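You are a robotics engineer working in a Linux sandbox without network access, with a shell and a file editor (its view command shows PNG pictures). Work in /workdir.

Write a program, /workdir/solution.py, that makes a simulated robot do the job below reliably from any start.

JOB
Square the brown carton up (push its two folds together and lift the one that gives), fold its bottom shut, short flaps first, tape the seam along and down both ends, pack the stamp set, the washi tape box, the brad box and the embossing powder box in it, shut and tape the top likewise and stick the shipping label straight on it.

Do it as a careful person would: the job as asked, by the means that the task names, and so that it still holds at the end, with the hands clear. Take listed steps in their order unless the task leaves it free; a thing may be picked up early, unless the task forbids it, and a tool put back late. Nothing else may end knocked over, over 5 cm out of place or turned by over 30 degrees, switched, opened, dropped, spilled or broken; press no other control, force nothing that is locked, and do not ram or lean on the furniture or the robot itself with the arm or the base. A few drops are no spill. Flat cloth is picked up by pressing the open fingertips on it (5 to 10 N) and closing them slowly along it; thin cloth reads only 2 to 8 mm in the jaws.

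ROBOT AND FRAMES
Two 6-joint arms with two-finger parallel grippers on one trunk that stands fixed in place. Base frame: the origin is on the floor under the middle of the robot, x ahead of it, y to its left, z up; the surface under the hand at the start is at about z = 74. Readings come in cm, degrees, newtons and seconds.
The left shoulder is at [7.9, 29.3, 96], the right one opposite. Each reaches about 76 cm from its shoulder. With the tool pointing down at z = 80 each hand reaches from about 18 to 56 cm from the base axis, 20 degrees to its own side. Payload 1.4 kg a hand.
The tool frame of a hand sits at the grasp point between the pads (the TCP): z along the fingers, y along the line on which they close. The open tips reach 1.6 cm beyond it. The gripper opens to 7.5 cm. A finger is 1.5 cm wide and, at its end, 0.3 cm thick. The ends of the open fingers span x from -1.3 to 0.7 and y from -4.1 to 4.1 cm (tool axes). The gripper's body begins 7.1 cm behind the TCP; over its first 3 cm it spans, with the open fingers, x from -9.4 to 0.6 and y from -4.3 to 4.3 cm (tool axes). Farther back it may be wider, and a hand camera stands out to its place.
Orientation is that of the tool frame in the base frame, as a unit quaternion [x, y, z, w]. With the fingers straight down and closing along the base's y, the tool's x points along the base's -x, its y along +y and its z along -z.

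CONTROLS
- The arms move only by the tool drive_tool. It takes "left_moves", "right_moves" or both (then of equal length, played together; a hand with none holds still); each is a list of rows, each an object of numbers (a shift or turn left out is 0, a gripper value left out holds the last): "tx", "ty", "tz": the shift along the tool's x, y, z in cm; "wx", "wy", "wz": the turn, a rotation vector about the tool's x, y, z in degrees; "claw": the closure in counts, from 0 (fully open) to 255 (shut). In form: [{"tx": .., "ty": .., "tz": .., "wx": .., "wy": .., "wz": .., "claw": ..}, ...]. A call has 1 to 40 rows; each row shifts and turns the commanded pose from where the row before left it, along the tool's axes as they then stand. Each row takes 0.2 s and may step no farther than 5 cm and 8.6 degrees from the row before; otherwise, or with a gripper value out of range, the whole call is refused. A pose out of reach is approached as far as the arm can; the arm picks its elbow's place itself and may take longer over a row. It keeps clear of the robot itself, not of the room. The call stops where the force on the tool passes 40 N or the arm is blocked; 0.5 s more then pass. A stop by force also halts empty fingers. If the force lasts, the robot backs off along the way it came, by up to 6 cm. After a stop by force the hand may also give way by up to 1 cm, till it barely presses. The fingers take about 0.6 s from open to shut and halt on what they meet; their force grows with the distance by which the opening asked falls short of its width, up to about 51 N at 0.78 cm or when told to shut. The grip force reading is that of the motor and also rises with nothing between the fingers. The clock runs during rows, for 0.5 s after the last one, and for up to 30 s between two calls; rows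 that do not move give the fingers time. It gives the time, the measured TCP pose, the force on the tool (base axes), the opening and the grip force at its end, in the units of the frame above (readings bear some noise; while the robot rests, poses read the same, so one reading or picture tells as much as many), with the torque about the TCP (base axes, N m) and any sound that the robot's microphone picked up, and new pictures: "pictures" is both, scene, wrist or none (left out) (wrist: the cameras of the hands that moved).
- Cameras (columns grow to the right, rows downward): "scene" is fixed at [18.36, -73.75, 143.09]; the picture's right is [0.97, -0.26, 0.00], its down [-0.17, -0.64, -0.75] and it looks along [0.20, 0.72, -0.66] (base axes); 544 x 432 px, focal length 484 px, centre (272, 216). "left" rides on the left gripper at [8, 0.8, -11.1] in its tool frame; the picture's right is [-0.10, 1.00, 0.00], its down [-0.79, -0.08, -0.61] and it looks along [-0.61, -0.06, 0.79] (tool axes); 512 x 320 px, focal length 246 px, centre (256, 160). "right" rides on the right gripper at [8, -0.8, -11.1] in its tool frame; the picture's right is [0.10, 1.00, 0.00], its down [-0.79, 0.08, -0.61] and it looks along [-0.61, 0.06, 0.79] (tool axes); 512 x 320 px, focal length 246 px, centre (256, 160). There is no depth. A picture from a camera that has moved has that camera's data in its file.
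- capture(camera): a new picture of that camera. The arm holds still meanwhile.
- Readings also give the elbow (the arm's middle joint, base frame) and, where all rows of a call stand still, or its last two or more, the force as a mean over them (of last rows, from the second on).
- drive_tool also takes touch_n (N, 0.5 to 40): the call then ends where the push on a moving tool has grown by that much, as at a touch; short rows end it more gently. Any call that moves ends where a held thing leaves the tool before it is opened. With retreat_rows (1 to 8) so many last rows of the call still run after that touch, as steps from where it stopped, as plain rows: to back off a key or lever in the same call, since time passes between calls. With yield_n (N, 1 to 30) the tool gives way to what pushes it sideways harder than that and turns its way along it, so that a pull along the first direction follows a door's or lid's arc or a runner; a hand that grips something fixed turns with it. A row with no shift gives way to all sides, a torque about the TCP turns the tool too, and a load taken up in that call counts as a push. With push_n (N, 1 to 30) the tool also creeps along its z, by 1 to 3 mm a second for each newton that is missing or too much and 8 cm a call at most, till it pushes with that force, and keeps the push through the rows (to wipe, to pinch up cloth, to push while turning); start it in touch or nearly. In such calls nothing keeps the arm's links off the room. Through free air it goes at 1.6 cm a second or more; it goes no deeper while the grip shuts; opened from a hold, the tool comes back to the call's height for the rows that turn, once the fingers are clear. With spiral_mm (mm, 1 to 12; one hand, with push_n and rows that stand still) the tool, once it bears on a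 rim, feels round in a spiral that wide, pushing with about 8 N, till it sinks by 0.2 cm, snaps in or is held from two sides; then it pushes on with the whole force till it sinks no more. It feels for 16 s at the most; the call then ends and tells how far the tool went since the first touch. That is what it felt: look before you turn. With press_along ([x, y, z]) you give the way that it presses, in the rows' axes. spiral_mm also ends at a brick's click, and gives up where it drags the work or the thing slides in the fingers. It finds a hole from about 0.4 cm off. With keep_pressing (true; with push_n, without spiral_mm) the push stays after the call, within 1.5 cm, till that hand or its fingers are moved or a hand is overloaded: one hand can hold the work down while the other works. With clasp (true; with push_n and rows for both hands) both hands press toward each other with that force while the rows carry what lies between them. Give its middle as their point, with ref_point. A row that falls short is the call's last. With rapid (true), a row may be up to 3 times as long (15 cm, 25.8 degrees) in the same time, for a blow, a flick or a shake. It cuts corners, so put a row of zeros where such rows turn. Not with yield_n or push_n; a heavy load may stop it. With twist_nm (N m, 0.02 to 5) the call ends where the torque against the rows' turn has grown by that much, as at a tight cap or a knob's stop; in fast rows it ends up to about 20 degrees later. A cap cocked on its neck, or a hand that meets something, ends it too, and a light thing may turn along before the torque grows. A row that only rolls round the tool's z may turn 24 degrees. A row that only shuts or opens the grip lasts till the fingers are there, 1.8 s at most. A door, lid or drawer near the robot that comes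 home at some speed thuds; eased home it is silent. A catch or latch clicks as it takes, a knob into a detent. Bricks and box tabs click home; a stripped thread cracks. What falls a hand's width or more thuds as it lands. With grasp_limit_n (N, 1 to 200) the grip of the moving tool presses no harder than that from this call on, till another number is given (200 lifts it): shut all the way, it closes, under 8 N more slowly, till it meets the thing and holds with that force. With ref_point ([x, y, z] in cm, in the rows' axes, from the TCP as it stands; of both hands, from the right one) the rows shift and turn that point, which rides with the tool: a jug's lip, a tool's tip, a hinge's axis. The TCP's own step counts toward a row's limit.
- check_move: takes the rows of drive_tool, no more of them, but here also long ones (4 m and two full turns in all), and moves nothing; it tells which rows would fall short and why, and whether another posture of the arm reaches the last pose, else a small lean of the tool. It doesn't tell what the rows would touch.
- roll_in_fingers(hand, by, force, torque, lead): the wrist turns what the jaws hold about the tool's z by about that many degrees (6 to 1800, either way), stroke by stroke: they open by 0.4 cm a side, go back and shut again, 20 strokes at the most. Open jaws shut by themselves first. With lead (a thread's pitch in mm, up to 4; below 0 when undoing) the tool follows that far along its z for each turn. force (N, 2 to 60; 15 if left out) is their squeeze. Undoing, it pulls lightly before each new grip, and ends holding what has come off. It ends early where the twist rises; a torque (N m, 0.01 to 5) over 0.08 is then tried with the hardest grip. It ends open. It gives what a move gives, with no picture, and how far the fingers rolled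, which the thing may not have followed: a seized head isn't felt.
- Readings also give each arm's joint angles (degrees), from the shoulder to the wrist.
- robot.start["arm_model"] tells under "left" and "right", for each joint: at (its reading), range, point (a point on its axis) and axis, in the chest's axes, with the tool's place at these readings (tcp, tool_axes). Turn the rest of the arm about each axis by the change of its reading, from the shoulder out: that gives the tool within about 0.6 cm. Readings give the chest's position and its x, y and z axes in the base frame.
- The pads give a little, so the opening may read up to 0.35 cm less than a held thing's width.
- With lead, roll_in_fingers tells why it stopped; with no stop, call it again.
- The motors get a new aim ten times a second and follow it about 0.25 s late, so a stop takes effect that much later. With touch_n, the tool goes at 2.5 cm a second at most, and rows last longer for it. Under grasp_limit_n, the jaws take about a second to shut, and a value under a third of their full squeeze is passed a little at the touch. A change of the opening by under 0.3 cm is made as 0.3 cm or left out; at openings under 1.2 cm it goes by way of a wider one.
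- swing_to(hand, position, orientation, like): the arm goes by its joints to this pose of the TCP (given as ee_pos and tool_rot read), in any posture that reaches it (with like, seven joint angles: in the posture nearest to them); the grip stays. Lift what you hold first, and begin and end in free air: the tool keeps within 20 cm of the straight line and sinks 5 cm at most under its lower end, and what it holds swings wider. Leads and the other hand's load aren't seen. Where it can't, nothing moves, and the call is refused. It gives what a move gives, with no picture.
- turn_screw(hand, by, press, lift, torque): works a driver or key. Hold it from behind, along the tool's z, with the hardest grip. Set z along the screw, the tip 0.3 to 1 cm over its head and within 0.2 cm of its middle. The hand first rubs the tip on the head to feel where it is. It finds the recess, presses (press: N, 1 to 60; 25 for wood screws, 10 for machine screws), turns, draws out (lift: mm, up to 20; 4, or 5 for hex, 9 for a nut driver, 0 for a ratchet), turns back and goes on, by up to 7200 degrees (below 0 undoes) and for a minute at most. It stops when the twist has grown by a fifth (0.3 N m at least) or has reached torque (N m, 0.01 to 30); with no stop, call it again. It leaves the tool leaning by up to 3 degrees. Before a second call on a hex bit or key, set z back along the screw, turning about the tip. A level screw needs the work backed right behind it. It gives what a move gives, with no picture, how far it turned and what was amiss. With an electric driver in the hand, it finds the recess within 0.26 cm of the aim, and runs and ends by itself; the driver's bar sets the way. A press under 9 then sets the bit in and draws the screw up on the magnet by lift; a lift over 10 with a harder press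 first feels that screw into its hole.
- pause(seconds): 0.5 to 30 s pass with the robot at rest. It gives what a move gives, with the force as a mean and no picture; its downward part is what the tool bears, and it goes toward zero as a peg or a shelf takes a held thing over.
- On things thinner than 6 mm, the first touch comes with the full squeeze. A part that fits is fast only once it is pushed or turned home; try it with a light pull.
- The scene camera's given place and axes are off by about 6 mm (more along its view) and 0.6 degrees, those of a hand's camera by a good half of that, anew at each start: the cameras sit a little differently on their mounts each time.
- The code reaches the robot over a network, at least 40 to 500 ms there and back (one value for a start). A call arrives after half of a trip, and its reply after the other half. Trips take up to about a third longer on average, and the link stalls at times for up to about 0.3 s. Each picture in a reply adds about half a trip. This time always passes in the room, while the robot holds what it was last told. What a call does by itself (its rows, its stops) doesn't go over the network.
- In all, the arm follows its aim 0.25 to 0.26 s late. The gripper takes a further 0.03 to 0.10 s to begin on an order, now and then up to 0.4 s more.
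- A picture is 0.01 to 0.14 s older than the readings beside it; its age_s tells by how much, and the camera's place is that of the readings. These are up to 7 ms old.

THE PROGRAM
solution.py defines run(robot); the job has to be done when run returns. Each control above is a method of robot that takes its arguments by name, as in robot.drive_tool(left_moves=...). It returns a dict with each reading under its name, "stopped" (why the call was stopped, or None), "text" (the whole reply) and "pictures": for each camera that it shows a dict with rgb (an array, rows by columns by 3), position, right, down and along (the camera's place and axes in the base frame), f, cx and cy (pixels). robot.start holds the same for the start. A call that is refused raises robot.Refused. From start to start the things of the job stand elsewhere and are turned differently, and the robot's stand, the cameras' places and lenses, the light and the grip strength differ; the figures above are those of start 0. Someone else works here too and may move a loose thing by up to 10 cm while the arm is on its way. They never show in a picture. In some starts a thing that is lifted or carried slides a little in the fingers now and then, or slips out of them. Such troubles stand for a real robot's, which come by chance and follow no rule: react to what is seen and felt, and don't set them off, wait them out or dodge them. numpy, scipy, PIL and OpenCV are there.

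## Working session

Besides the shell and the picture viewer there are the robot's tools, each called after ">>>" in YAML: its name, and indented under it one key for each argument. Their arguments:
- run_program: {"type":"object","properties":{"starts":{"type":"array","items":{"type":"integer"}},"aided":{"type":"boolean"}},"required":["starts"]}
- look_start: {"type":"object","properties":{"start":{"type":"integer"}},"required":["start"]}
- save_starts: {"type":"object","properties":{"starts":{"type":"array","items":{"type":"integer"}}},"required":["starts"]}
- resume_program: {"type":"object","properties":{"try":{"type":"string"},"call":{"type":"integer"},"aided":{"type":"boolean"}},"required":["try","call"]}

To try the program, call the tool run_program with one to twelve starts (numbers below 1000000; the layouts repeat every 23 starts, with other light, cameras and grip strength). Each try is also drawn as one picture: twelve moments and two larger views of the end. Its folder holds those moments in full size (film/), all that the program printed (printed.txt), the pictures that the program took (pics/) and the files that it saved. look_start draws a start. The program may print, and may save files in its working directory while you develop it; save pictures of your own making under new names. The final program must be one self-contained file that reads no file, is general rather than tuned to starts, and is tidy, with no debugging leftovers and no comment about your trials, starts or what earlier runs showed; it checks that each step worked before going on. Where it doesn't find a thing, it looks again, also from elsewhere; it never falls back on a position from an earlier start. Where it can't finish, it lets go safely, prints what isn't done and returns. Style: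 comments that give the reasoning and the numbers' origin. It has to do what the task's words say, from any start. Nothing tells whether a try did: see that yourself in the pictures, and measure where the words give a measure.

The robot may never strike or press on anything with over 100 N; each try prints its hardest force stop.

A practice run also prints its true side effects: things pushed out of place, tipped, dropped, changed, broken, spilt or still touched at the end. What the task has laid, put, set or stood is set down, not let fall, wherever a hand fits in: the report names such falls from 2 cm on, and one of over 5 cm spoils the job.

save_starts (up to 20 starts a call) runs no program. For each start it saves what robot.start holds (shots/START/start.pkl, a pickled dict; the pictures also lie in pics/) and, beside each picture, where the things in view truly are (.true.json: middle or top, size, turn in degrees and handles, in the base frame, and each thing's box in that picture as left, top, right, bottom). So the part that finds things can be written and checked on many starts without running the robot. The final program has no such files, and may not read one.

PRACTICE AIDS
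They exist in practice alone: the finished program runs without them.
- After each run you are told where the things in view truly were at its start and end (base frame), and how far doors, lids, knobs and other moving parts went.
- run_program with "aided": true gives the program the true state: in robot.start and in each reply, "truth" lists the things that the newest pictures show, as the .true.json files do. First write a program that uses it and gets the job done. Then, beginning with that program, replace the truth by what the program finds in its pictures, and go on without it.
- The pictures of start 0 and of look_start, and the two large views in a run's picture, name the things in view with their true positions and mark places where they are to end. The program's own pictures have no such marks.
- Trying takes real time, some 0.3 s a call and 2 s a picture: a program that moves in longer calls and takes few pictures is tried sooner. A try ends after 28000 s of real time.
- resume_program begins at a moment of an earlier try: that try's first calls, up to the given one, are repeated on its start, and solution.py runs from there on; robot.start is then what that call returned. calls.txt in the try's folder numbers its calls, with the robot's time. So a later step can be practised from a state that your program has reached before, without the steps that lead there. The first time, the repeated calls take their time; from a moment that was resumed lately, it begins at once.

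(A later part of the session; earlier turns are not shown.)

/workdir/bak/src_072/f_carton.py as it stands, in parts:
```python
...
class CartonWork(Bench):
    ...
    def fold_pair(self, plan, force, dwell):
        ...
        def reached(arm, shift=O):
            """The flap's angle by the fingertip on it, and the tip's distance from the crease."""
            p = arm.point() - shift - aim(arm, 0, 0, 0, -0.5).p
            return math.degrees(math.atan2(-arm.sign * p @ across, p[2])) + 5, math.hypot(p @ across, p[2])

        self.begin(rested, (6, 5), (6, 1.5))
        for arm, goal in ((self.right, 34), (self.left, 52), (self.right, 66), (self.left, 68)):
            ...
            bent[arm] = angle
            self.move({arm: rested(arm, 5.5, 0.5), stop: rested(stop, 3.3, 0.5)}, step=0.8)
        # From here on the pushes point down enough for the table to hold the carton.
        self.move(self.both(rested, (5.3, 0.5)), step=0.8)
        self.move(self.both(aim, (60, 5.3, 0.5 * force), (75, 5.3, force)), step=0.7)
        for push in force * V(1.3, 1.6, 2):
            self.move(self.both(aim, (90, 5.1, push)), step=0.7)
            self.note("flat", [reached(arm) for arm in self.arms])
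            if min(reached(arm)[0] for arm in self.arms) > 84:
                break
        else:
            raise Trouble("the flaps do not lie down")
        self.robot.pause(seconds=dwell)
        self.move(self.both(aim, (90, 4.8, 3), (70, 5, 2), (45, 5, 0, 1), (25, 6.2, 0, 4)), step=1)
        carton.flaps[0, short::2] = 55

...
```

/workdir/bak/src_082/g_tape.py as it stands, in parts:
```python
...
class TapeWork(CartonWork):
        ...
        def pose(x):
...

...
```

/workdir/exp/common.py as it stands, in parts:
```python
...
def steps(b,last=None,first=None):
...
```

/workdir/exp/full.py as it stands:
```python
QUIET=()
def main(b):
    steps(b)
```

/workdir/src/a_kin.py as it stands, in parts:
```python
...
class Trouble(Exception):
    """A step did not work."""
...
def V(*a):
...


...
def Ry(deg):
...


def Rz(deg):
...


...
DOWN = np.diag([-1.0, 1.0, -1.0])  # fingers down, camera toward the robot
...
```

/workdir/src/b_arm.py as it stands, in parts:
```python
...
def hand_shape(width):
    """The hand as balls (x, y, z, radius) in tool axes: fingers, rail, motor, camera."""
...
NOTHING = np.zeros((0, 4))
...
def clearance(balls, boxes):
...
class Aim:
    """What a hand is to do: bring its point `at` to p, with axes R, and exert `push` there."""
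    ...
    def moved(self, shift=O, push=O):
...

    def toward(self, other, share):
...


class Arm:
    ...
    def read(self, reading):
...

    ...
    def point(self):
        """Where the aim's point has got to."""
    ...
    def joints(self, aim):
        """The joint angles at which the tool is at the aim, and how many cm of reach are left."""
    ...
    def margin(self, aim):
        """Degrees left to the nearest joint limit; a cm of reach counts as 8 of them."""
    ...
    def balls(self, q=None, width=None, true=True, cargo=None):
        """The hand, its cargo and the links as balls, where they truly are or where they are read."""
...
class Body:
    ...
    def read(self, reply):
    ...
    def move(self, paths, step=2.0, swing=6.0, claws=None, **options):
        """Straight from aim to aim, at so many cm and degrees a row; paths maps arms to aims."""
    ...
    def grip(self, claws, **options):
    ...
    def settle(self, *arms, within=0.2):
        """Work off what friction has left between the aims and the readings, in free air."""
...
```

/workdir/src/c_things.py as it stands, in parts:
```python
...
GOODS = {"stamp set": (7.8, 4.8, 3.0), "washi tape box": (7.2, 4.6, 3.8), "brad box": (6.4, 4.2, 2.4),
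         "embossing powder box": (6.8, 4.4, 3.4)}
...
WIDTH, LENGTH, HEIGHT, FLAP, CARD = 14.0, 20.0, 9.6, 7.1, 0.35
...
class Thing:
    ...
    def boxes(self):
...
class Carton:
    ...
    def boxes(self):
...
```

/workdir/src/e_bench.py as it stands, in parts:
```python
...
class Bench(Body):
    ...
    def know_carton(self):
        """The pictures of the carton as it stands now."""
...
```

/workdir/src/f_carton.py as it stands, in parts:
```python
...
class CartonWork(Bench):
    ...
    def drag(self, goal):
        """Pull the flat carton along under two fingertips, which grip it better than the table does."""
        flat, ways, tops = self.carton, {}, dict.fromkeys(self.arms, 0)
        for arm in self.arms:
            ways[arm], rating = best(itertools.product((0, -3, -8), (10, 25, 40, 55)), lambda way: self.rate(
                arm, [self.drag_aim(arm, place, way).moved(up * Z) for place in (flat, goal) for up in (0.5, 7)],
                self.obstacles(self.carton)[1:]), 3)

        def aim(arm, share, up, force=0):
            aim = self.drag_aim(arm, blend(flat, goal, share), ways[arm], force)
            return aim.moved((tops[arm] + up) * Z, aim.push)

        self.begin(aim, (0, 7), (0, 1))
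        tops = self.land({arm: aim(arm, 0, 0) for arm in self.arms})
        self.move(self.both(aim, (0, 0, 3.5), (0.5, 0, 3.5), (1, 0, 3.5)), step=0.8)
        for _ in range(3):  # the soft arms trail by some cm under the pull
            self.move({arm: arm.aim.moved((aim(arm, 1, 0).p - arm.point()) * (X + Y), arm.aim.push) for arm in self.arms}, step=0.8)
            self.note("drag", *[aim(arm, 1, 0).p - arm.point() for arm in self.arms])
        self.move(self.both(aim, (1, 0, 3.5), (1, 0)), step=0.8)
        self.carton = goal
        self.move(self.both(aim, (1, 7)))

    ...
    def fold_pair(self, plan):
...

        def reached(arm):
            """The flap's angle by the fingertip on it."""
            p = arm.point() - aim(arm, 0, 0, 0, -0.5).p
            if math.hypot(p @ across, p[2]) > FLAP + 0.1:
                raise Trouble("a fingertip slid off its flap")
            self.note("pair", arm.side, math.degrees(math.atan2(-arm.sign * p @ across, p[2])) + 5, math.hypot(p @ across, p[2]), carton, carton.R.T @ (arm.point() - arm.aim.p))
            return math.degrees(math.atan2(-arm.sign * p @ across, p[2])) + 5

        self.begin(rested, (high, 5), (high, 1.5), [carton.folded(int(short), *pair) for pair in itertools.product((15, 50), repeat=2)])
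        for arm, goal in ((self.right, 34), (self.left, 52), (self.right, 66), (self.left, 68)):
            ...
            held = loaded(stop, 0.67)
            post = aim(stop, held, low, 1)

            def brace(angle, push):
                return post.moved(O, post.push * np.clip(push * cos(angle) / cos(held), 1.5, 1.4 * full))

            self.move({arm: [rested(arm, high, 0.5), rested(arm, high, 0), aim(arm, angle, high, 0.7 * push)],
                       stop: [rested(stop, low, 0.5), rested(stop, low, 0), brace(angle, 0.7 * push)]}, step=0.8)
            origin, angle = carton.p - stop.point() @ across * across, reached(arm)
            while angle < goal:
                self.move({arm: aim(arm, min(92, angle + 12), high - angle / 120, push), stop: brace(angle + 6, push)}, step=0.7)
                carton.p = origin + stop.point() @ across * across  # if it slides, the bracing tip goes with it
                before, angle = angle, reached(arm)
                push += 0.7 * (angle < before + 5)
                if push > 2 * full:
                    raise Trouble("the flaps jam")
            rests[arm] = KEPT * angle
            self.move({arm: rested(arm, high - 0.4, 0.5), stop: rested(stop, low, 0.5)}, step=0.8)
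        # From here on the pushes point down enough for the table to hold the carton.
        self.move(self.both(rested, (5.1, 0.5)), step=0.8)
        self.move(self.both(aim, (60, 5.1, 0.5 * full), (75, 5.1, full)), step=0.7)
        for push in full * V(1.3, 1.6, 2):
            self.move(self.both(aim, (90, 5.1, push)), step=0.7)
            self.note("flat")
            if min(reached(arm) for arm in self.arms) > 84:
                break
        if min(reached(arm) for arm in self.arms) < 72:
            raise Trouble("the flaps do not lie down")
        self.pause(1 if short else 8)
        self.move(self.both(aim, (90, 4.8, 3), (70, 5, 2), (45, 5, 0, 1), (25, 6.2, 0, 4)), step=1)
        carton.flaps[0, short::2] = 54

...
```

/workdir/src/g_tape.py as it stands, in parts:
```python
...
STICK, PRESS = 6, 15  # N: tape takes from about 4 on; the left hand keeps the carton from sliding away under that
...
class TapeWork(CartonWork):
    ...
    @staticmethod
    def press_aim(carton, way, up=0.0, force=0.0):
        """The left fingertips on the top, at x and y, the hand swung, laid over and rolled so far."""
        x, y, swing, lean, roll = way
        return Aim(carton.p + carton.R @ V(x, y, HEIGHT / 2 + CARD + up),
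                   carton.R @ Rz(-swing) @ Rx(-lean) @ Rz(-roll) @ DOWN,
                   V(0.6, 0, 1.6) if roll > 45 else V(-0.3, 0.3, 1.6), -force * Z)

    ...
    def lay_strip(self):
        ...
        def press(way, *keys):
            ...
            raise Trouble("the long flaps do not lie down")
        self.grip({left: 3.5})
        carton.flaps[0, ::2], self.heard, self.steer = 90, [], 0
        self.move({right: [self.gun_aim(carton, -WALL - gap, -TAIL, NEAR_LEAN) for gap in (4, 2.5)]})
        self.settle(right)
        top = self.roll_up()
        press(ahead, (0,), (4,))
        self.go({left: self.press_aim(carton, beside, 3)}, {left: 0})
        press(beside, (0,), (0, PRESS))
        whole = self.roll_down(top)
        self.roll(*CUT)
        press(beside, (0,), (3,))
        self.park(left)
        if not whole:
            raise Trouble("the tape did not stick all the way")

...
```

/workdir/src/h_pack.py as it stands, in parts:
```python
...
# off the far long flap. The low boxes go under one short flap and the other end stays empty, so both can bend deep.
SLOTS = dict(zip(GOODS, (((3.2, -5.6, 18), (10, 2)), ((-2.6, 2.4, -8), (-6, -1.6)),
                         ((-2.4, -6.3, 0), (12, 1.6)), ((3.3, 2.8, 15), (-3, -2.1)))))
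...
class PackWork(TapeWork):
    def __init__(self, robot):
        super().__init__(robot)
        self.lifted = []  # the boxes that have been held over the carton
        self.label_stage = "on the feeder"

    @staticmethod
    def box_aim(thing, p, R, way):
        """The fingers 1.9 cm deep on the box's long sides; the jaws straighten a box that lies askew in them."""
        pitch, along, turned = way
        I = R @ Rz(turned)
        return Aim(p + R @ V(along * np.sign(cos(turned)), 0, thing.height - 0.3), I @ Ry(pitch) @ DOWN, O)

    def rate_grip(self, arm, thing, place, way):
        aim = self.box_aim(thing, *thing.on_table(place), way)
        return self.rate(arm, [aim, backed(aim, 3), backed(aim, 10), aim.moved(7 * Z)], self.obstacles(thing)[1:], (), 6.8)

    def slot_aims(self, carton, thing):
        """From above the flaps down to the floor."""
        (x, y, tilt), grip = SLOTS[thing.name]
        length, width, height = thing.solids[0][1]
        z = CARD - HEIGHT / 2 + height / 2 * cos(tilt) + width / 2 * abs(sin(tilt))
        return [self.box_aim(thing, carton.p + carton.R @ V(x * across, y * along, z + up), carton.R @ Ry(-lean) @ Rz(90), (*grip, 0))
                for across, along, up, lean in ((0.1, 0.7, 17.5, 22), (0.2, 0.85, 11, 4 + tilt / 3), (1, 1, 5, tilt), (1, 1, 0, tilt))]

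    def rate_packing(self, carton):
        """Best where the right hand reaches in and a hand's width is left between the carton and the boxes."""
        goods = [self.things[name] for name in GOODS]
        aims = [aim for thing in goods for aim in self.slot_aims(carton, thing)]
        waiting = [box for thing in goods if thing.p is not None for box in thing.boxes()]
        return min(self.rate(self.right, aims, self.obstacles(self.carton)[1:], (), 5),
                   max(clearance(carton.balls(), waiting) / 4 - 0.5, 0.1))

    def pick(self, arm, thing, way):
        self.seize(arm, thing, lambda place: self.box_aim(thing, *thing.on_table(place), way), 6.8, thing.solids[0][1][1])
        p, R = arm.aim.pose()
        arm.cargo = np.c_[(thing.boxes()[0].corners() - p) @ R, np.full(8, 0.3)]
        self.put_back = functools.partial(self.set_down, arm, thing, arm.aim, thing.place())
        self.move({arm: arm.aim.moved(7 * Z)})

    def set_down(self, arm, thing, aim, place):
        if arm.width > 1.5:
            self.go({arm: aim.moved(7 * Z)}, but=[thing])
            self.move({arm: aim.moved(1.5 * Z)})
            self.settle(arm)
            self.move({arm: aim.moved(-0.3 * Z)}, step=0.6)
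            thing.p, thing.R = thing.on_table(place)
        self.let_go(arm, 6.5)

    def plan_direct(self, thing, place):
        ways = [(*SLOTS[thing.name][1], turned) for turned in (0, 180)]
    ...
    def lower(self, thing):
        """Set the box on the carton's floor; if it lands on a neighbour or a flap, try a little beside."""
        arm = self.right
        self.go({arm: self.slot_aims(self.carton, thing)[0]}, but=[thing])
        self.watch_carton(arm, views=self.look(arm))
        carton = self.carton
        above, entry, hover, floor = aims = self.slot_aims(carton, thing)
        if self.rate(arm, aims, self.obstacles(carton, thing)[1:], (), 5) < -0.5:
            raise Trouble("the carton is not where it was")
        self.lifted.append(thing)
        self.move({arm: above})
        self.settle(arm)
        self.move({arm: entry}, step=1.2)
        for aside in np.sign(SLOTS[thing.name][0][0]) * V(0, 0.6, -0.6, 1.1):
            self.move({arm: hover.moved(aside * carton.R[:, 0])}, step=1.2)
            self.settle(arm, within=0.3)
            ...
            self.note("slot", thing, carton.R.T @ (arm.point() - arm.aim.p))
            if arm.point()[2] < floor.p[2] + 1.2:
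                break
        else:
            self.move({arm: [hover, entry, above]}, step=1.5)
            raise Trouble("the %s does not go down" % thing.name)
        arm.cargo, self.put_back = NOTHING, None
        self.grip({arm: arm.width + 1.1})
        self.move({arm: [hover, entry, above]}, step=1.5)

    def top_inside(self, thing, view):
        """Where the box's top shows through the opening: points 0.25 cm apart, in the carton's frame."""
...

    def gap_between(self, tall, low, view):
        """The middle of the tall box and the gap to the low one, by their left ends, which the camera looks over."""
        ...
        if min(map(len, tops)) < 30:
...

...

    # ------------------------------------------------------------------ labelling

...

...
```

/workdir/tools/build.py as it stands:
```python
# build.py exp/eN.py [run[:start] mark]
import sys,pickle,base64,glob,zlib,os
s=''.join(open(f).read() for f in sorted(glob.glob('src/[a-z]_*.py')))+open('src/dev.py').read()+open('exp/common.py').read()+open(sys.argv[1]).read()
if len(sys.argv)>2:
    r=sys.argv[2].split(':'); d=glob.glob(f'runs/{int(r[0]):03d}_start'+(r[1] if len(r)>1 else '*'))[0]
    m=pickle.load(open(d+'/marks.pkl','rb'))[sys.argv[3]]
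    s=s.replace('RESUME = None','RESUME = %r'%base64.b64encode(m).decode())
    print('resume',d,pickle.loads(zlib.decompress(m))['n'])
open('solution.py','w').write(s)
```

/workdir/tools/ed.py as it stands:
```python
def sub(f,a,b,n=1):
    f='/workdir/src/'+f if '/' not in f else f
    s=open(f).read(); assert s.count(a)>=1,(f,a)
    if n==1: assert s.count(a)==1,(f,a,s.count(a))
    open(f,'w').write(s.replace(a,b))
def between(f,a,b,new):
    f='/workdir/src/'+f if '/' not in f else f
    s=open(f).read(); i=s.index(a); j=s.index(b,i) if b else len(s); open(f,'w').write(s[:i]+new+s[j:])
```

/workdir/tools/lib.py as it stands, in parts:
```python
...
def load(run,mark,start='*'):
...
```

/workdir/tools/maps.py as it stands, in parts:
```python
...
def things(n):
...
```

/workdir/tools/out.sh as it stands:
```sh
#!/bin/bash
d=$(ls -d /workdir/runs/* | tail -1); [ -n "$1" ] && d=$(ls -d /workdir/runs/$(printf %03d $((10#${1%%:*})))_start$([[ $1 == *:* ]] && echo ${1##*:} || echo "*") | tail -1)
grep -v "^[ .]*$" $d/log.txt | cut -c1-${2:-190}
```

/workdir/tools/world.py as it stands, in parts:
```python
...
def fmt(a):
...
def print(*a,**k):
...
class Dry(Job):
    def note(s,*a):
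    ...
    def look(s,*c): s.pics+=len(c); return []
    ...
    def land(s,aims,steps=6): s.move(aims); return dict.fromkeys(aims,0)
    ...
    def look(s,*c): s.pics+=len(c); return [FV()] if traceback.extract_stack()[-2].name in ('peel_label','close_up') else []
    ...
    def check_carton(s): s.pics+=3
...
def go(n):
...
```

```bash
cd /workdir && tools/out.sh 111:19 200 | sed -n '440,490p' | cut -c1-210; ls runs/111_start19 | head -20; ls runs | tail -12
```

```text
#996 gun 1.6 1.7 3 lateral error 0.52
#1000 check C(42.1,-22.0,33.3 s90) 0.36 1.0 
#1001 press [0.2 0.6 0.2] 
   >>#1006 ['heard: rip']
#1006 roll (-11.5 -5.6 20 4) [0.2 -12.3 -6.1] 
   >>#1007 ['heard: rip, snap, rip']
#1007 roll (-12.3 -3.2 20 6.0 -1) [0.3 -12.3 -3.5] 
   >>#1008 ['heard: rip']
#1008 roll (-12.3 -0.5 20 4 -1) [0.1 -12.3 -0.7] 
#1009 roll (-12.3 0.2 20 3 -0.5) [-0.2 -12.0 0.1] 
   >>#1010 ['heard: rip']
#1010 roll (-12.3 0.8 20 3 -0.5) [-0.3 -11.3 1.1] 
#1011 roll (-12.3 1.4 20 3 -0.5) [-0.7 -7.9 2.3] 
   >>#1012 ['heard: rip']
#1012 roll (-7.9 1.9 20 0.5 6) [0.0 -7.3 1.7] 
   >>#1013 ['heard: rip']
#1013 roll (-7 1.7 15 1 6) [0.2 -5.9 1.7] 
   >>#1014 ['heard: rip']
#1014 roll (-3.5 1.7 5 1 6) [-0.1 -2.2 1.6] 
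#1015 press [-0.2 0.2 -0.6] 
#1017 press [-0.2 0.3 0.3] 
   >>#1018 ['heard: rip']
#1018 roll (0 1.6 -5 1 6) [0.1 1.2 1.6] 
   >>#1019 ['heard: rip']
#1019 roll (3 1.6 -15 1 6) [0.3 4.2 1.6] 
   >>#1020 ['heard: rip']
#1020 roll (6 1.6 -33 1 6) [0.5 6.6 1.5] 
   >>#1021 ['heard: rip']
#1021 roll (9.5 1.5 -55 1 6) [0.6 11.9 -0.9] 
#1022 roll (10.0 -0.86 -55 0.5 3) [-0.2 11.4 -2.4] 
#1023 roll (11.4 -3.4 -55 -1.5 0.5) [-0.4 11.6 -3.8] 
   >>#1024 ['heard: rip']
#1024 roll (11.6 -3.2 -55 -6 1) [-1.1 10.4 -3.3] 
#1024 heard (rip rip rip rip rip rip rip rip rip rip) 
   >>#1025 ['heard: rip']
#1025 roll (11.6 -5.6 -55 -6 1) [-0.4 10.5 -5.0] 
   >>#1026 ['heard: snap']
#1026 roll (14.5 5 -22) [0.9 14.6 5.0] 
#1027 press [0.1 0.1 -0.6] 
   >>#1030 ['stopped in row 8 (right hand): the held thing left the tool; the commanded pose is now the measured one']
Trying again: stopped in row 8 (right hand): the held thing left the tool; the commanded pose is now the measured one
#1041 watch C(43.1,-23.1,35.7 s90) 0.3 [90.0 96.0 90.0 87.0] true(43.3,-22.9,79.0,35.8) s88 b:90/90/90/90 t:96/90/90/90
Trying again: cannot find the tape gun
#1088 watch C(43.1,-23.1,35.6 s90) 0.3 [90.0 96.0 90.0 87.0] true(43.3,-22.9,79.0,35.8) s88 b:90/90/90/90 t:96/90/90/90
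Trying again: cannot find the tape gun
#1121 watch C(43.3,-22.8,36.8 s90) 0.29 [90.0 96.0 90.0 87.0] true(43.3,-22.9,79.0,35.8) s88 b:90/90/90/90 t:96/90/90/90
Trying again: cannot find the tape gun
ll last):
  File "solution.py", line 2713, in run
    main(b)
    ~~~~^^^
calls.txt
film
film.png
log.pkl
log.txt
marks.pkl
pics
printed.txt
solution.py
107_start7
108_start1
109_start1
110_start1
111_start10
111_start11
111_start12
111_start16
111_start17
111_start18
111_start19
111_start9
```

```bash
cd /workdir && sed -n '1022,1045p' runs/111_start19/calls.txt; tail -30 runs/111_start19/printed.txt | cut -c1-250; ls runs/111_start19/pics | tail -50 | tr '\n' ' '
```

```text
1022 1925.5 s drive_tool
1023 1928.1 s drive_tool
1024 1929.9 s drive_tool
1025 1932.3 s drive_tool
1026 1938.9 s drive_tool
1027 1942.3 s drive_tool
1028 1947.1 s drive_tool
1029 1955.2 s drive_tool
1030 1957.2 s drive_tool
1031 1958.1 s drive_tool
1032 1958.9 s drive_tool
1033 1959.8 s swing_to
1034 1961.0 s drive_tool
1035 1962.5 s drive_tool
1036 1967.0 s drive_tool
1037 1971.0 s drive_tool
1038 1971.1 s capture
1039 1975.2 s drive_tool
1040 1975.3 s capture
1041 1975.4 s capture
1042 1983.2 s drive_tool
1043 1983.2 s capture
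1044 1983.4 s capture
1045 1986.1 s drive_tool
recover in taped1 # 372
recover in taped1 # 452
recover in taped1 # 458
recover in embos # 747
recover in taped2 # 1030
recover in taped2 # 1080
recover in taped2 # 1113
recover in taped2 # 1150
FAILED 15                   ^^^^^^^^^^^^^^^^^^^^^^^^^^^^^^^^^^^^^^^
RuntimeError: too many failures

876_right.json 876_right.png 887_left.json 887_left.png 889_right.json 889_right.png 890_scene.json 890_scene.png 893_scene.json 893_scene.png 894_left.json 894_left.png 895_right.json 895_right.png 934_left.json 934_left.png 936_right.json 936_right.png 937_scene.json 937_scene.png 939_scene.json 939_scene.png 940_left.json 940_left.png 941_right.json 941_right.png 950_left.json 950_left.png 952_right.json 952_right.png 953_scene.json 953_scene.png 955_scene.json 955_scene.png 956_left.json 956_left.png 957_right.json 957_right.png 991_left.json 991_left.png 993_right.json 993_right.png 994_scene.json 994_scene.png 997_scene.json 997_scene.png 998_left.json 998_left.png 999_right.json 999_right.png 
```

View /workdir/runs/111_start19/film.png

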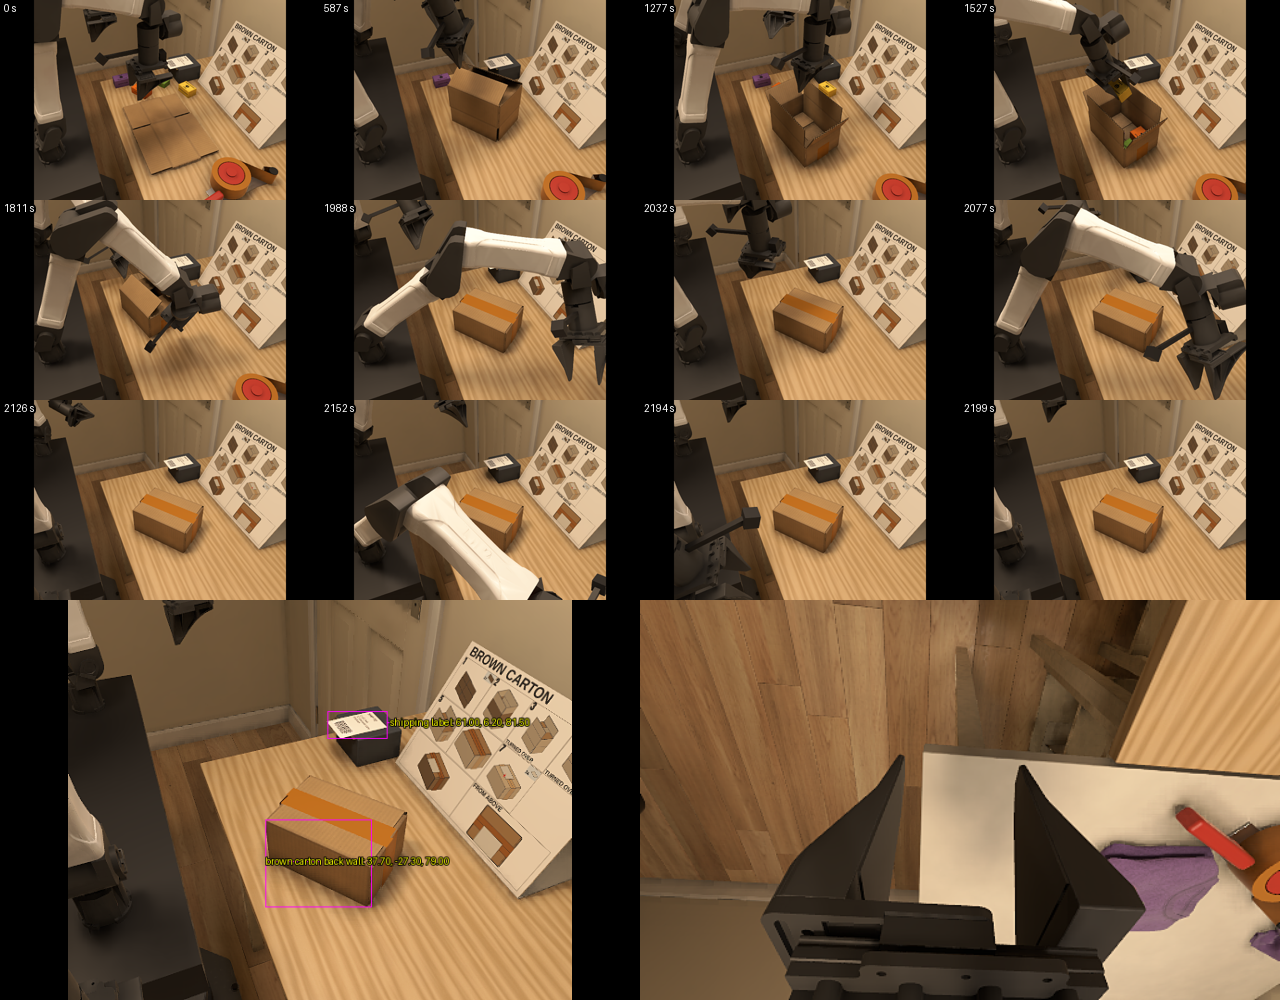

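```bash
cd /workdir && cp -r src bak/src_111 && sed -n 1,135p src/c_things.py; cat /tmp/t2.py | head -50
```

```text
# -------------------------------------------------------------------- things

# Sizes in cm of the four boxes, in the order in which they are packed.
GOODS = {"stamp set": (7.8, 4.8, 3.0), "washi tape box": (7.2, 4.6, 3.8), "brad box": (6.4, 4.2, 2.4),
         "embossing powder box": (6.8, 4.4, 3.4)}
# The tape gun's frame: x from the handle to the roller, y to the blade's side, z along the roll's axle.
ROLL, ROLLER, GUN_HEIGHT = V(3.8, 0.9, 0), V(14.15, -5.05, 0), 2.9
LABEL_HEIGHT = 7.5
# The carton between its creases: width, length, height; its flaps' reach and the card's thickness.
WIDTH, LENGTH, HEIGHT, FLAP, CARD = 14.0, 20.0, 9.6, 7.1, 0.35


def ring(centre, radius):
    angles = np.arange(0, 360, 15)
    return centre + radius * np.c_[cos(angles), sin(angles), 0 * angles]


class Thing:
    """A rigid thing: its pose, the convex one-coloured parts it is seen by, and the boxes it fills."""

    def __init__(self, name, height, parts, solids):
        self.name, self.height, self.parts, self.solids = name, height, parts, solids
        self.p = self.R = None

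    def on_table(self, x):
        return V(x[0], x[1], TABLE + self.height), Rz(x[2])

    def place(self):
        return V(*self.p[:2], heading(self.R))

    def boxes(self):
        return [Box(self.p + self.R @ V(*centre), self.R, size) for centre, size in self.solids]


def make_things():
    things = [Thing(name, size[2] / 2, [(name, CUBE * size)], [(O, size)]) for name, size in GOODS.items()]
    handle = V(-8.65, -1.85, -0.1) + CUBE * (12.7, 2.05, 3.35)
    things.append(Thing("tape gun", GUN_HEIGHT, [("red", ring(ROLL + 2.65 * Z, 3.75)), ("red", handle)],
                        [((-8.7, -1.8, 0), (13, 2.3, 3.6)), (ROLL, (9.8, 9.8, 5.6)), ((12, -3, 0), (6.5, 6, 5.6))]))
    things.append(Thing("label", LABEL_HEIGHT, [("white", CUBE * (11.4, 7.6, 0))],
                        [(O, (11.4, 7.6, 0.2)), ((2.6, 0, -3.8), (11.8, 12, 7.5))]))
    return {thing.name: thing for thing in things}


def cut_up(start, side):
    """A straight edge as pieces of about 2 cm."""
    cuts = start + np.linspace(0.03, 0.97, round(norm(side) / 2) + 1)[:, None] * side
    return list(zip(cuts, cuts[1:]))


class Carton:
    """The carton's frame: x across, y along, z to the end in hand, from the middle of its four walls.

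    Walls and flaps count +x, +y, -x, -y; flaps[0] are those at +z. Flap angles count inward from
    the wall's plane, and `shear` is the angle between the walls: 90 when it is square.
    """

    def __init__(self, p, R, shear=90.0):
        self.p, self.R, self.shear, self.flaps = p, R, shear, np.zeros((2, 4))

    def panels(self):
        """The walls, then the flaps, in the card's middle: each a corner and its two sides."""
        across = WIDTH / 2 * V(sin(self.shear), -cos(self.shear), 0)
        corners = [i * across + j * LENGTH / 2 * Y for i, j in ((1, -1), (1, 1), (-1, 1), (-1, -1), (1, -1))]
        walls, flaps = [], [[], []]
        for k, (a, b) in enumerate(zip(corners, corners[1:])):
            along = unit(b - a)
            out = np.cross(along, Z)
            walls.append([a + out * CARD / 2 - HEIGHT / 2 * Z, b - a, HEIGHT * Z])
            slot = 0.35 * along
            for end, up in enumerate((Z, -Z)):
                c, s = cos(self.flaps[end, k]), sin(self.flaps[end, k])
                hinge = a + slot + (HEIGHT / 2 - 0.4 * (k % 2)) * up
                flaps[end].append([hinge + (c * out + s * up) * CARD / 2, b - a - 2 * slot, FLAP * (c * up - s * out)])
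        panels = np.array(walls + flaps[0] + flaps[1]) @ self.R.T
        panels[:, 0] += self.p
        return panels

    def is_tube(self):
        """Opened, but with no flap folded in to keep it square."""
        return self.shear > 20 and self.flaps.max() < 20

    def corners(self):
        a, u, v = self.panels().transpose(1, 0, 2)
        return np.vstack([a, a + u, a + v, a + u + v])

    def moved(self, spot, R):
        """A copy with other axes that rests on the table at the spot."""
        other = Carton(V(*spot[:2], 0), R, self.shear)
        other.flaps = self.flaps.copy()
        other.p[2] = TABLE + CARD / 2 - other.corners()[:, 2].min()
        return other

    def placed(self, spot, yaw):
        return self.moved(spot, Rz(yaw - heading(self.R)) @ self.R)

    def folded(self, first, *angles):
        """A copy with the upper long flaps (first = 0) or short flaps (1) at these angles."""
        other = self.moved(self.p, self.R)
        other.flaps[0, first::2] = angles
        return other

    def sheared(self, shear):
        """A copy that lies on the same wall, opened to another angle."""
        shift = WIDTH / 2 * (cos(self.shear) - cos(shear)) * self.R[:, 1]
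        return Carton(O, self.R, shear).moved(self.p + shift, self.R)

    def balls(self):
        return np.insert(self.edges()[0][:, 0], 3, CARD / 2, axis=1)

    def boxes(self):
        return [Box(a + (u + v) / 2, frame(np.cross(u, v), u), (norm(u), norm(v), CARD)) for a, u, v in self.panels()]

    def edges(self):
        """The panels' edges cut into pieces of about 2 cm, and the panel that each belongs to."""
        pieces, owners = [], []
        for k, (a, u, v) in enumerate(self.panels()):
            shut = k >= 4 and self.flaps.flat[k - 4] > 89 and k % 2 == 0  # then the tape hides its edge
            for start, side in [(a, v)] if k < 4 else [(a, v), (a + u, v), (a, u), (a + v, u)][:4 - shut]:
                pieces += cut_up(start, side)
                owners += [k] * (len(pieces) - len(owners))
        return np.array(pieces), np.array(owners)

    def hides(self, eye, points, owners):
        """Which of the points a panel other than their own hides from the eye."""
        hidden = np.zeros(len(points), bool)
        for k, (a, u, v) in enumerate(self.panels()):
            normal = unit(np.cross(u, v))
            share = ((a - points) @ normal) / ((eye - points) @ normal + 1e-9)
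            hits = points + share[:, None] * (eye - points) - a - (u + v) / 2
            inside = (np.abs(hits @ unit(u)) < norm(u) / 2 - 0.25) & (np.abs(hits @ unit(v)) < norm(v) / 2 - 0.25)
            hidden |= inside & (share > 0.002) & (share < 1) & (owners != k)
        return hidden
exec(open('/workdir/tools/lib.py').read())
import builtins; print=builtins.print
b=load(111,'embos',16); arm=b.right; c=b.carton; print(fmt(c),c.flaps)
c.flaps[0]=(0,-23,0,-23)
FL=0.55-HEIGHT/2
def gbox(name,x,y): s=GOODS[name]; return Box(c.p+c.R@V(x,y,FL+s[2]/2),c.R@Rz(90),s)
walls=c.boxes()[:8]
for name,x0,ends in (('washi tape box',-2.9,(7.4,6.6,6.0,5,3.9)),('embossing powder box',3.5,(7.4,6.4,5.5,4.7))):
    h=GOODS[name][2]
    for ye in ends:
        others=[gbox('stamp set',3.8,-5.8),gbox('brad box',-2.2,-6.5)]
        res=[]
        for pitch,tilt,yaw,dx,flip in itertools.product(range(-45,30,5),range(-15,26,5),(-20,-10,0,10,20),(-1.2,0,1.2),(0,)):
            R=c.R@Rz(yaw)@Ry(-tilt)@Rz(90+flip)@Ry(pitch)@DOWN
            aim=Aim(c.p+c.R@V(x0+dx,ye,FL+h-0.9),R,V(0.7,0,1.6))
            p,R=aim.pose(); H=hand_shape(0.0); balls=np.c_[p+H[:,:3]@R.T,H[:,3]]
            g=clearance(balls,walls+others)
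            if g>0.2:
                m=arm.margin(aim)
                if m>4: g=min(g,clearance(arm.balls(arm.joints(aim)[0],0),walls)); res.append((round(g,2),pitch,tilt,yaw,dx,round(m)))
        res.sort(reverse=True); print(name[:5],ye,res[:3],[r for r in res if r[3]==0 and r[4]==0][:2])
```

```bash
cd /workdir && cat > /tmp/e.py <<'EOF'
exec(open('tools/ed.py').read())
f='src/h_pack.py'
sub(f,"((-2.6, 2.4, -8), (-6, -1.6))","((-2.6, 2.8, -8), (-6, -2))")
sub(f,"""            if arm.point()[2] < floor.p[2] + 1.2:
                break
        else:
            self.move({arm: [hover, entry, above]}, step=1.5)
            raise Trouble("the %s does not go down" % thing.name)
        arm.cargo, self.put_back = NOTHING, None
        self.grip({arm: arm.width + 1.1})
        self.move({arm: [hover, entry, above]}, step=1.5)
""","""            if arm.point()[2] < floor.p[2] + 1.6:
                break
        else:
            self.move({arm: [hover, entry, above]}, step=1.5)
            raise Trouble("the %s does not go down" % thing.name)
        if len(GOODS) == len(set(self.lifted)):  # the last one has come down clear of the first, and is slid up to it
            down, along = arm.aim, carton.R[:, 1]
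            self.move({arm: [down.moved(0.3 * Z), down.moved(0.3 * Z - 2.2 * along), down.moved(-1.6 * along)]}, step=0.5)
            self.note("slid", carton.R.T @ (arm.point() - arm.aim.p))
        arm.cargo, self.put_back = NOTHING, None
        self.grip({arm: arm.width + 1.1})
        self.move({arm: [arm.aim.moved(2.5 * Z), hover, entry, above]}, step=1.5)
""")
between(f,"    def gap_between(","    # ------------------------------------------------------------------ labelling",'''    @staticmethod
    def shove_aim(carton, thing, y, up=0.0):
        """The straight edge of the shut fingers on a box's left end, leaning so that the slanted one clears the wall."""
        x, _, tilt = 0.6 * V(*SLOTS[thing.name][0])
        z = CARD + 2 * thing.height - HEIGHT / 2 - 0.9 + up
        return Aim(carton.p + carton.R @ V(x, y, z), carton.R @ Ry(-tilt) @ Rz(90) @ Ry(-3 - 4.3 * y) @ DOWN, V(0.7, 0, 1.6))

    def close_up(self):
        """Shove the tall boxes up to the low ones, so that the left short flap can pass them."""
        self.know_carton()
        arm, carton, goods = self.right, self.carton, [self.things[name] for name in GOODS]
        for tall, low in ((goods[1], goods[2]), (goods[3], goods[0])):
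            above = self.slot_aims(carton, tall)[0].moved(-2 * carton.R[:, 1])
            home = GOODS[tall.name][0] + GOODS[low.name][0] - LENGTH / 2
            self.go({arm: above}, {arm: 0})
            self.check_carton()
            for beyond in (0.7, 1.1, 1.5):
                top = self.top_inside(tall, self.look(arm)[0])
                end = np.quantile(top[:, 1], 0.97) + 0.2 if len(top) > 30 else 6.4
                self.note("end", tall, end, len(top))
                if end < home + 0.6:
                    break

                def aim(*key):
                    return self.shove_aim(carton, tall, *key)

                start = min(end + beyond, 7.7)
                self.move({arm: [aim(start - 1, 9), aim(start, 2)]}, step=1.5)
                self.settle(arm)
                self.move({arm: aim(start)}, step=0.6)
                self.note("down", carton.R.T @ (arm.point() - arm.aim.p))
                self.move({arm: aim(home - 0.3)}, step=0.5)
                self.note("shoved", carton.R.T @ (arm.point() - arm.aim.p))
                self.move({arm: [aim(home + 1), aim(home + 1.5, 9), above]}, step=1.5)
        self.watched = []

''')
f='src/e_bench.py'
sub(f,"""        for arm in self.arms:
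            with contextlib.suppress(Stopped):
                self.move({arm: Aim(*arm.pose(), O)})
""","""        with contextlib.suppress(Stopped):  # both at once: a push that is left alone would shear or shift the carton
            self.move({arm: Aim(*arm.pose(), O) for arm in self.arms})
""")
f='src/f_carton.py'
sub(f,'''        def reached(arm):
            """The flap's angle by the fingertip on it."""
''','''        def reached(arm):
            """The flap's angle by the fingertip on it, and how far that is from the crease."""
''')
sub(f,"""            return math.degrees(math.atan2(-arm.sign * p @ across, p[2])) + 5

""","""            return math.degrees(math.atan2(-arm.sign * p @ across, p[2])) + 5, math.hypot(p @ across, p[2])

""")
sub(f,"""            origin, angle = carton.p - stop.point() @ across * across, reached(arm)
            while angle < goal:
                self.move({arm: aim(arm, min(92, angle + 12), high - angle / 120, push), stop: brace(angle + 6, push)}, step=0.7)
                carton.p = origin + stop.point() @ across * across  # if it slides, the bracing tip goes with it
                before, angle = angle, reached(arm)
""","""            origin, (angle, lever), higher = carton.p - stop.point() @ across * across, reached(arm), 0
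            while angle < goal:
                # Led along its stiff length, a finger slides down the flap and loses its lever; so it is sent higher.
                higher = np.clip(higher + 0.7 * (high - angle / 120 - lever), 0, FLAP - 0.7 - high)
                self.move({arm: aim(arm, min(92, angle + 12), high - angle / 120 + higher, push), stop: brace(angle + 6, push)}, step=0.7)
                carton.p = origin + stop.point() @ across * across  # if it slides, the bracing tip goes with it
                before, (angle, lever) = angle, reached(arm)
""")
sub(f,"if min(reached(arm) for arm in self.arms) > 84:","if min(reached(arm)[0] for arm in self.arms) > 84:")
sub(f,"if min(reached(arm) for arm in self.arms) < 72:","if min(reached(arm)[0] for arm in self.arms) < 72:")
f='src/g_tape.py'
sub(f,'''    def press_aim(carton, way, up=0.0, force=0.0):
        """The left fingertips on the top, at x and y, the hand swung, laid over and rolled so far."""''','''    def press_aim(carton, way, up=0.0, force=0.0, along=0.0):
        """The left fingertips on the top, at x and y, the hand swung, laid over and rolled so far."""''')
sub(f,"V(-0.3, 0.3, 1.6), -force * Z)","V(-0.3, 0.3, 1.6), carton.R @ V(0, along, -force))")
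sub(f,"""        press(beside, (0,), (0, PRESS))
""","""        press(beside, (0,), (0, PRESS), (0, PRESS, 2.5))  # it also leans against the roller's push on the far wall
""")
EOF
python /tmp/e.py; grep -n "gap_between\|close_up\|top_inside" tools/world.py
cat > /tmp/t3.py <<'EOF'
exec(open('/workdir/tools/lib.py').read())
import builtins; print=builtins.print
for run,st in ((111,16),(111,17),(111,10),(107,4)):
  b=load(run,'embos',st); arm=b.right; c=b.carton; print(fmt(c),c.flaps[0])
  c.flaps[0]=(0,-23,0,-23)
  walls=c.boxes()[:8]
  def gap(aim,w=0.0):
      p,R=aim.pose(); H=hand_shape(w); balls=np.c_[p+H[:,:3]@R.T,H[:,3]]
      return '%.1f/%.0f'%(min(clearance(balls,walls),clearance(arm.balls(arm.joints(aim)[0],w),walls)),arm.margin(aim))
  for name in ('washi tape box','embossing powder box'):
    t=b.things[name]
    above=b.slot_aims(c,t)[0].moved(-2*c.R[:,1])
    A=lambda *k:b.shove_aim(c,t,*k)
    print(name[:5],'in',[gap(above.toward(A(6.2,9),s)) for s in (0,.3,.6,1)],[gap(A(6.2,9).toward(A(7.2,2),s)) for s in (.3,.6,1)],'push',[gap(A(y)) for y in (7.7,7.2,6,5,4,3.3)],'out',[gap(A(4.6).toward(A(5.1,9),s)) for s in (.3,.6,1)],[gap(A(5.1,9).toward(above,s)) for s in (.3,.6)])
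    fl=b.slot_aims(c,t)[3]
    print('   slot',[gap(a,GOODS[name][1]) for a in b.slot_aims(c,t)],[gap(fl.moved(-d*c.R[:,1]),GOODS[name][1]+1.1) for d in (0,1,1.6,2.2)])
EOF
python tools/build.py exp/full.py >/dev/null; python /tmp/t3.py
```

```text
42:    def gap_between(s,t,l,v):
46:    def look(s,*c): s.pics+=len(c); return [FV()] if traceback.extract_stack()[-2].name in ('peel_label','close_up') else []
C(39.9,-23.9,13.8 s90) [  0. -27.   0. -21.]
washi in ['7.2/24', '6.0/26', '4.9/27', '3.5/24'] ['2.4/26', '1.5/26', '1.1/25'] push ['-0.3/25', '-0.0/25', '0.4/26', '0.5/27', '0.5/28', '0.5/28'] out ['1.5/27', '2.2/27', '4.0/24'] ['4.6/27', '5.6/26']
   slot ['4.9/28', '2.9/29', '0.8/29', '-0.4/29'] ['-0.4/29', '-0.5/28', '-0.7/27', '-1.2/26']
embos in ['7.1/26', '5.9/27', '5.4/27', '3.3/26'] ['2.1/26', '1.5/26', '1.0/26'] push ['0.2/25', '0.2/26', '0.2/27', '0.2/27', '0.2/28', '0.2/29'] out ['1.3/27', '2.4/27', '3.9/27'] ['5.2/27', '5.7/27']
   slot ['5.6/30', '3.1/30', '1.0/31', '0.2/31'] ['0.2/31', '0.3/29', '-0.2/28', '-0.8/27']
C(40.5,-20.5,15.1 s90) [  0. -24.   3. -24.]
washi in ['7.2/29', '6.0/31', '4.9/31', '3.5/28'] ['2.4/30', '1.5/30', '1.1/30'] push ['0.2/30', '0.4/30', '0.4/31', '0.5/31', '0.5/32', '0.5/32'] out ['1.5/31', '2.2/31', '4.0/27'] ['4.6/31', '5.6/31']
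   slot ['4.9/33', '2.9/30', '0.8/32', '-0.4/33'] ['-0.4/33', '-0.4/31', '-0.7/30', '-1.2/29']
embos in ['7.1/30', '5.9/31', '5.4/31', '3.3/31'] ['2.1/31', '1.5/31', '1.0/30'] push ['0.2/30', '0.2/30', '0.2/31', '0.2/32', '0.2/32', '0.2/33'] out ['1.3/32', '2.4/32', '3.9/31'] ['5.2/31', '5.7/31']
   slot ['5.6/34', '3.1/34', '1.0/35', '0.2/35'] ['0.2/35', '0.3/33', '-0.2/32', '-0.8/31']
C(39.5,-11.7,-4.5 s90) [  0. -27.   0. -27.]
washi in ['7.2/41', '6.0/41', '4.9/43', '3.5/45'] ['2.4/51', '1.5/56', '1.1/57'] push ['0.4/56', '0.4/57', '0.4/61', '0.5/58', '0.5/54', '0.5/51'] out ['1.5/52', '2.2/47', '4.0/40'] ['4.6/40', '5.6/40']
   slot ['4.9/40', '2.9/30', '0.8/32', '0.4/42'] ['0.2/42', '-0.1/42', '-0.7/43', '-1.2/43']
embos in ['7.1/39', '5.9/45', '5.4/51', '3.3/59'] ['2.1/65', '1.5/64', '1.0/61'] push ['0.2/59', '0.2/60', '0.2/62', '0.2/64', '0.2/65', '0.2/65'] out ['1.3/65', '2.4/62', '3.9/55'] ['5.2/50', '5.7/45']
   slot ['5.6/38', '3.1/36', '1.0/54', '0.2/63'] ['0.2/63', '0.3/64', '-0.2/64', '-0.8/63']
C(42.9,-25.8,4.0 s90) [  0. -24.   0. -27.]
washi in ['7.2/33', '6.0/34', '4.9/33', '3.5/27'] ['2.4/32', '1.5/34', '1.1/34'] push ['0.3/34', '0.4/34', '0.4/34', '0.5/35', '0.5/35', '0.5/36'] out ['1.5/35', '2.2/33', '4.0/26'] ['4.6/31', '5.6/35']
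   slot ['4.9/36', '2.9/29', '0.8/30', '-0.4/36'] ['-0.4/36', '-0.4/35', '-0.7/34', '-1.2/33']
embos in ['7.1/34', '5.9/34', '5.4/35', '3.3/34'] ['2.1/34', '1.5/34', '1.0/34'] push ['0.2/34', '0.2/34', '0.2/35', '0.2/35', '0.2/35', '0.2/36'] out ['1.3/35', '2.4/35', '3.9/35'] ['5.2/35', '5.7/35']
   slot ['5.6/37', '3.1/37', '1.0/38', '0.2/38'] ['0.2/38', '0.3/36', '-0.2/35', '-0.8/34']
```

```bash
cd /workdir && sed -n 36,50p tools/world.py; cat exp/e2.py exp/e3.py; cat tools/inside.py | head -20
```

```text
        if not views:
            for a in arms: s.peer(a,s.carton.corners(),30,48)
        s.watched=[1]; s.doubts=[]; return []
    def pause(s,t): pass
    def measure_flaps(s): s.know_carton(); return s.carton.flaps[0,::2],s.carton.flaps[0,1::2]
    def in_carton(s,t): return True
    def gap_between(s,t,l,v):
        s.gaps=getattr(s,'gaps',0)+1; return V(*SLOTS[t.name][0][:2],0), 1.5*(s.gaps%2)
    def land(s,aims,steps=6): s.move(aims); return dict.fromkeys(aims,0)
    def bare_spots(s,*a): return 0
    def look(s,*c): s.pics+=len(c); return [FV()] if traceback.extract_stack()[-2].name in ('peel_label','close_up') else []
    def roll(s,*keys,step=.5):
        y,z=Job.roll(s,*keys,step=step); s.heard.append('rip')
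        if keys[-1][2]==NEAR_LEAN and z>.5 and y<-11: return y+2.6,1.6
        if y>10.5 and z>1: return 11.6,0
QUIET=('pair',)
def main(b):
    steps(b)
QUIET=('pair',); ROLLS=('scene',); FAILS=0
def main(b):
    steps(b,'taped2')
import sys,glob,pickle,numpy as np
for a in sys.argv[1:]:
    r=a.split(':'); d=glob.glob(f'/workdir/runs/{int(r[0]):03d}_start{r[1]}')[0]
    L=pickle.load(open(d+'/log.pkl','rb')); marks={l.split('MARK')[1].split()[0]:int(l.split('MARK')[1].split()[1]) for l in open(d+'/log.txt') if 'MARK' in l}
    if 'closed' not in marks: continue
    print(a,marks['embos'],marks['closed'])
    last=None
    for e in L:
        if not marks['embos']-3<=e['n']<=marks.get('shut2',9999): continue
        T={t['name']:t for t in e['truth'] or []}
        if not all('brown carton %s wall'%s in T for s in ('left','right')): continue
        l,rr=[np.array(T['brown carton %s wall'%s]['centre']) for s in ('left','right')]; y=(l-rr)*np.sign((l-rr)[1]); y/=np.linalg.norm(y); m=(l+rr)/2; x=np.cross(y,[0,0,1])
        s=''
        for n,t in T.items():
            for k in ('washi','embos','stamp','brad'):
                if k in n: p=np.array(t['centre'])-m; s+=' %s(%.1f,%.1f,%.1f)'%(k,p@x,p@y,p[2])
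        s=' '.join(sorted(s.split()))
        if s and s!=last and 'washi' in s: print('  ',e['n'],s); last=s
```

```bash
cd /workdir && cat > /tmp/e.py <<'EOF'
exec(open('tools/ed.py').read())
sub('src/h_pack.py',"if len(GOODS) == len(set(self.lifted)):  # the last one has come down clear of the first, and is slid up to it","if thing.name == [*GOODS][-1]:  # the last one has come down clear of the first, and is slid up to it")
between('tools/world.py',"    def gap_between(","    def land(",'''    def top_inside(s,t,v):
        s.gaps=getattr(s,'gaps',0)+1; return np.tile(V(0,6.2 if s.gaps%2 else 3,0),(50,1))
''')
EOF
python /tmp/e.py; cat > exp/r1.py <<'EOF'
QUIET=(); FAILS=1
def main(b):
    steps(b,'shut1')
EOF
cat > exp/r2.py <<'EOF'
FAILS=1
def main(b):
    steps(b,'shut2')
EOF
grep MARK runs/111_start16/log.txt | tr -s ' ' | cut -d' ' -f7-9 | tr '\n' ';'; echo; grep MARK runs/111_start9/log.txt | tr -s ' ' | cut -d' ' -f7-9| tr '\n' ';'; echo;  grep MARK runs/111_start19/log.txt | tr -s ' ' | cut -d' ' -f7-9| tr '\n' ';'; python tools/build.py exp/r1.py 111:12 up
```

```text
MARK seen 53;MARK staged 70;MARK square 104;MARK up 138;MARK shut1 267;MARK taped1 350;MARK flip 350;MARK over 421;MARK spread 454;MARK stamp 502;MARK washi 585;MARK brad 632;MARK embos 702;MARK closed 747;
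MARK seen 53;MARK staged 68;MARK square 99;MARK up 307;MARK shut1 458;MARK taped1 540;MARK flip 540;MARK over 595;MARK spread 623;MARK stamp 648;MARK washi 699;
MARK seen 53;MARK staged 68;MARK square 120;MARK up 155;MARK shut1 287;MARK taped1 552;MARK flip 552;MARK over 607;MARK spread 637;MARK stamp 664;MARK washi 691;MARK brad 730;MARK embos 803;MARK closed 827;MARK shut2 955;resume runs/111_start12 138
```

>>> resume_program:
  try: "111_start12"
  call: 138
  aided: true

```text
start 12: the program ran to its end; ended at 293 s after 3 calls; force stops 0; side effects: tape gun was pushed out of place; picture: runs/112_start12/film.png
truly, at the start (base frame, cm): stamp set middle [26.4, 1.6, 75.5], turned 79.0 degrees; brown carton inside top [37.5, -16.2, 81.3], turned -100.0 degrees; washi tape box middle [36.7, 8.0, 75.9], turned -7.0 degrees; brad box middle [33.9, -0.9, 75.2], turned 102.0 degrees; embossing powder box middle [45.9, 2.7, 75.7], turned -2.0 degrees; shipping label middle [56.2, 6.6, 81.5], turned -93.0 degrees; brown carton left bottom flap middle [34.4, -12.5, 74.8], turned to 0.0 degrees (shut 90.0, open 0.0); brown carton front bottom flap middle [33.4, -15.4, 74.2], turned to 0.0 degrees (shut 90.0, open 0.0); brown carton back bottom flap middle [30.9, -29.2, 75.1], turned to 0.0 degrees (shut 90.0, open 0.0); brown carton left wall middle [42.2, -14.0, 74.8], turned to 2.0 degrees (shut 90.0, open 0.0); brown carton right bottom flap middle [30.7, -32.2, 74.4], turned to -0.0 degrees (shut 90.0, open 0.0); brown carton back wall middle [39.1, -30.7, 75.1], turned to 178.0 degrees (shut 90.0, open 0.0); brown carton right wall middle [38.6, -33.7, 74.4], turned to 2.0 degrees (shut 90.0, open 0.0); brown carton left top flap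 middle [50.1, -15.4, 74.8], turned to 0.0 degrees (shut 90.0, open 0.0); brown carton front top flap middle [49.9, -18.5, 74.2], turned to 0.0 degrees (shut 90.0, open 0.0); brown carton back top flap middle [47.4, -32.2, 75.1], turned to 0.0 degrees (shut 90.0, open 0.0)
truly, at the end (base frame, cm): brown carton middle [34.6, -17.1, 85.9], turned -92.0 degrees; stamp set middle [26.4, 1.6, 75.5], turned 79.0 degrees; brown carton inside top [41.7, -17.4, 90.1], turned -92.0 degrees; washi tape box middle [36.7, 8.0, 75.9], turned -7.0 degrees; brad box middle [33.9, -0.9, 75.2], turned 102.0 degrees; embossing powder box middle [45.9, 2.7, 75.7], turned -2.0 degrees; shipping label middle [56.2, 6.6, 81.5], turned -93.0 degrees; brown carton front bottom flap middle [34.6, -17.1, 94.3], turned to 0.1 degrees (shut 90.0, open 0.0); brown carton right bottom flap middle [41.3, -28.0, 93.9], turned to -0.0 degrees (shut 90.0, open 0.0); brown carton left bottom flap middle [42.2, -7.6, 93.9], turned to 0.0 degrees (shut 90.0, open 0.0); brown carton back bottom flap middle [48.9, -18.5, 94.3], turned to 0.0 degrees (shut 90.0, open 0.0); brown carton right wall middle [41.3, -28.0, 85.9], turned to 86.6 degrees (shut 90.0, open 0.0); brown carton back wall middle [48.9, -18.5, 85.9], turned to 93.4 degrees (shut 90.0, open 0.0); brown carton left wall middle [42.2, -7.6, 85.9], turned to 86.6 degrees (shut 90.0, open 0.0); brown carton front top flap middle [34.6, -17.1, 77.5], turned to 1.1 degrees (shut 90.0, open 0.0); brown carton right top flap middle [41.3, -28.0, 77.9], turned to -0.0 degrees (shut 90.0, open 0.0)
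truly, parts that move: brown carton left bottom flap turns from 90 (shut) to 0 (open) degrees: 0 at the start, 0 to 0 on the way, 0 at the end; brown carton front bottom flap turns from 90 (shut) to 0 (open) degrees: 0 at the start, 0 to 0.1 on the way, 0.1 at the end; brown carton back bottom flap turns from 90 (shut) to 0 (open) degrees: 0 at the start, 0 to 0 on the way, 0 at the end; brown carton left wall turns from 90 (shut) to 0 (open) degrees: 2 at the start, 2 to 135 on the way, 86.6 at the end; brown carton right bottom flap turns from 90 (shut) to 0 (open) degrees: -0 at the start, -0 to -0 on the way, -0 at the end; brown carton back wall turns from 90 (shut) to 0 (open) degrees: 178 at the start, 45 to 178 on the way, 93.4 at the end; brown carton right wall turns from 90 (shut) to 0 (open) degrees: 2 at the start, 2 to 135 on the way, 86.6 at the end; brown carton left top flap turns from 90 (shut) to 0 (open) degrees: 0 at the start, 0 to 0 on the way, 0 at the end
FAILED 4 ^^^^^^^
AttributeError: 'View' object has no attribute '_ridges'. Did you mean: 'ridges'?
```

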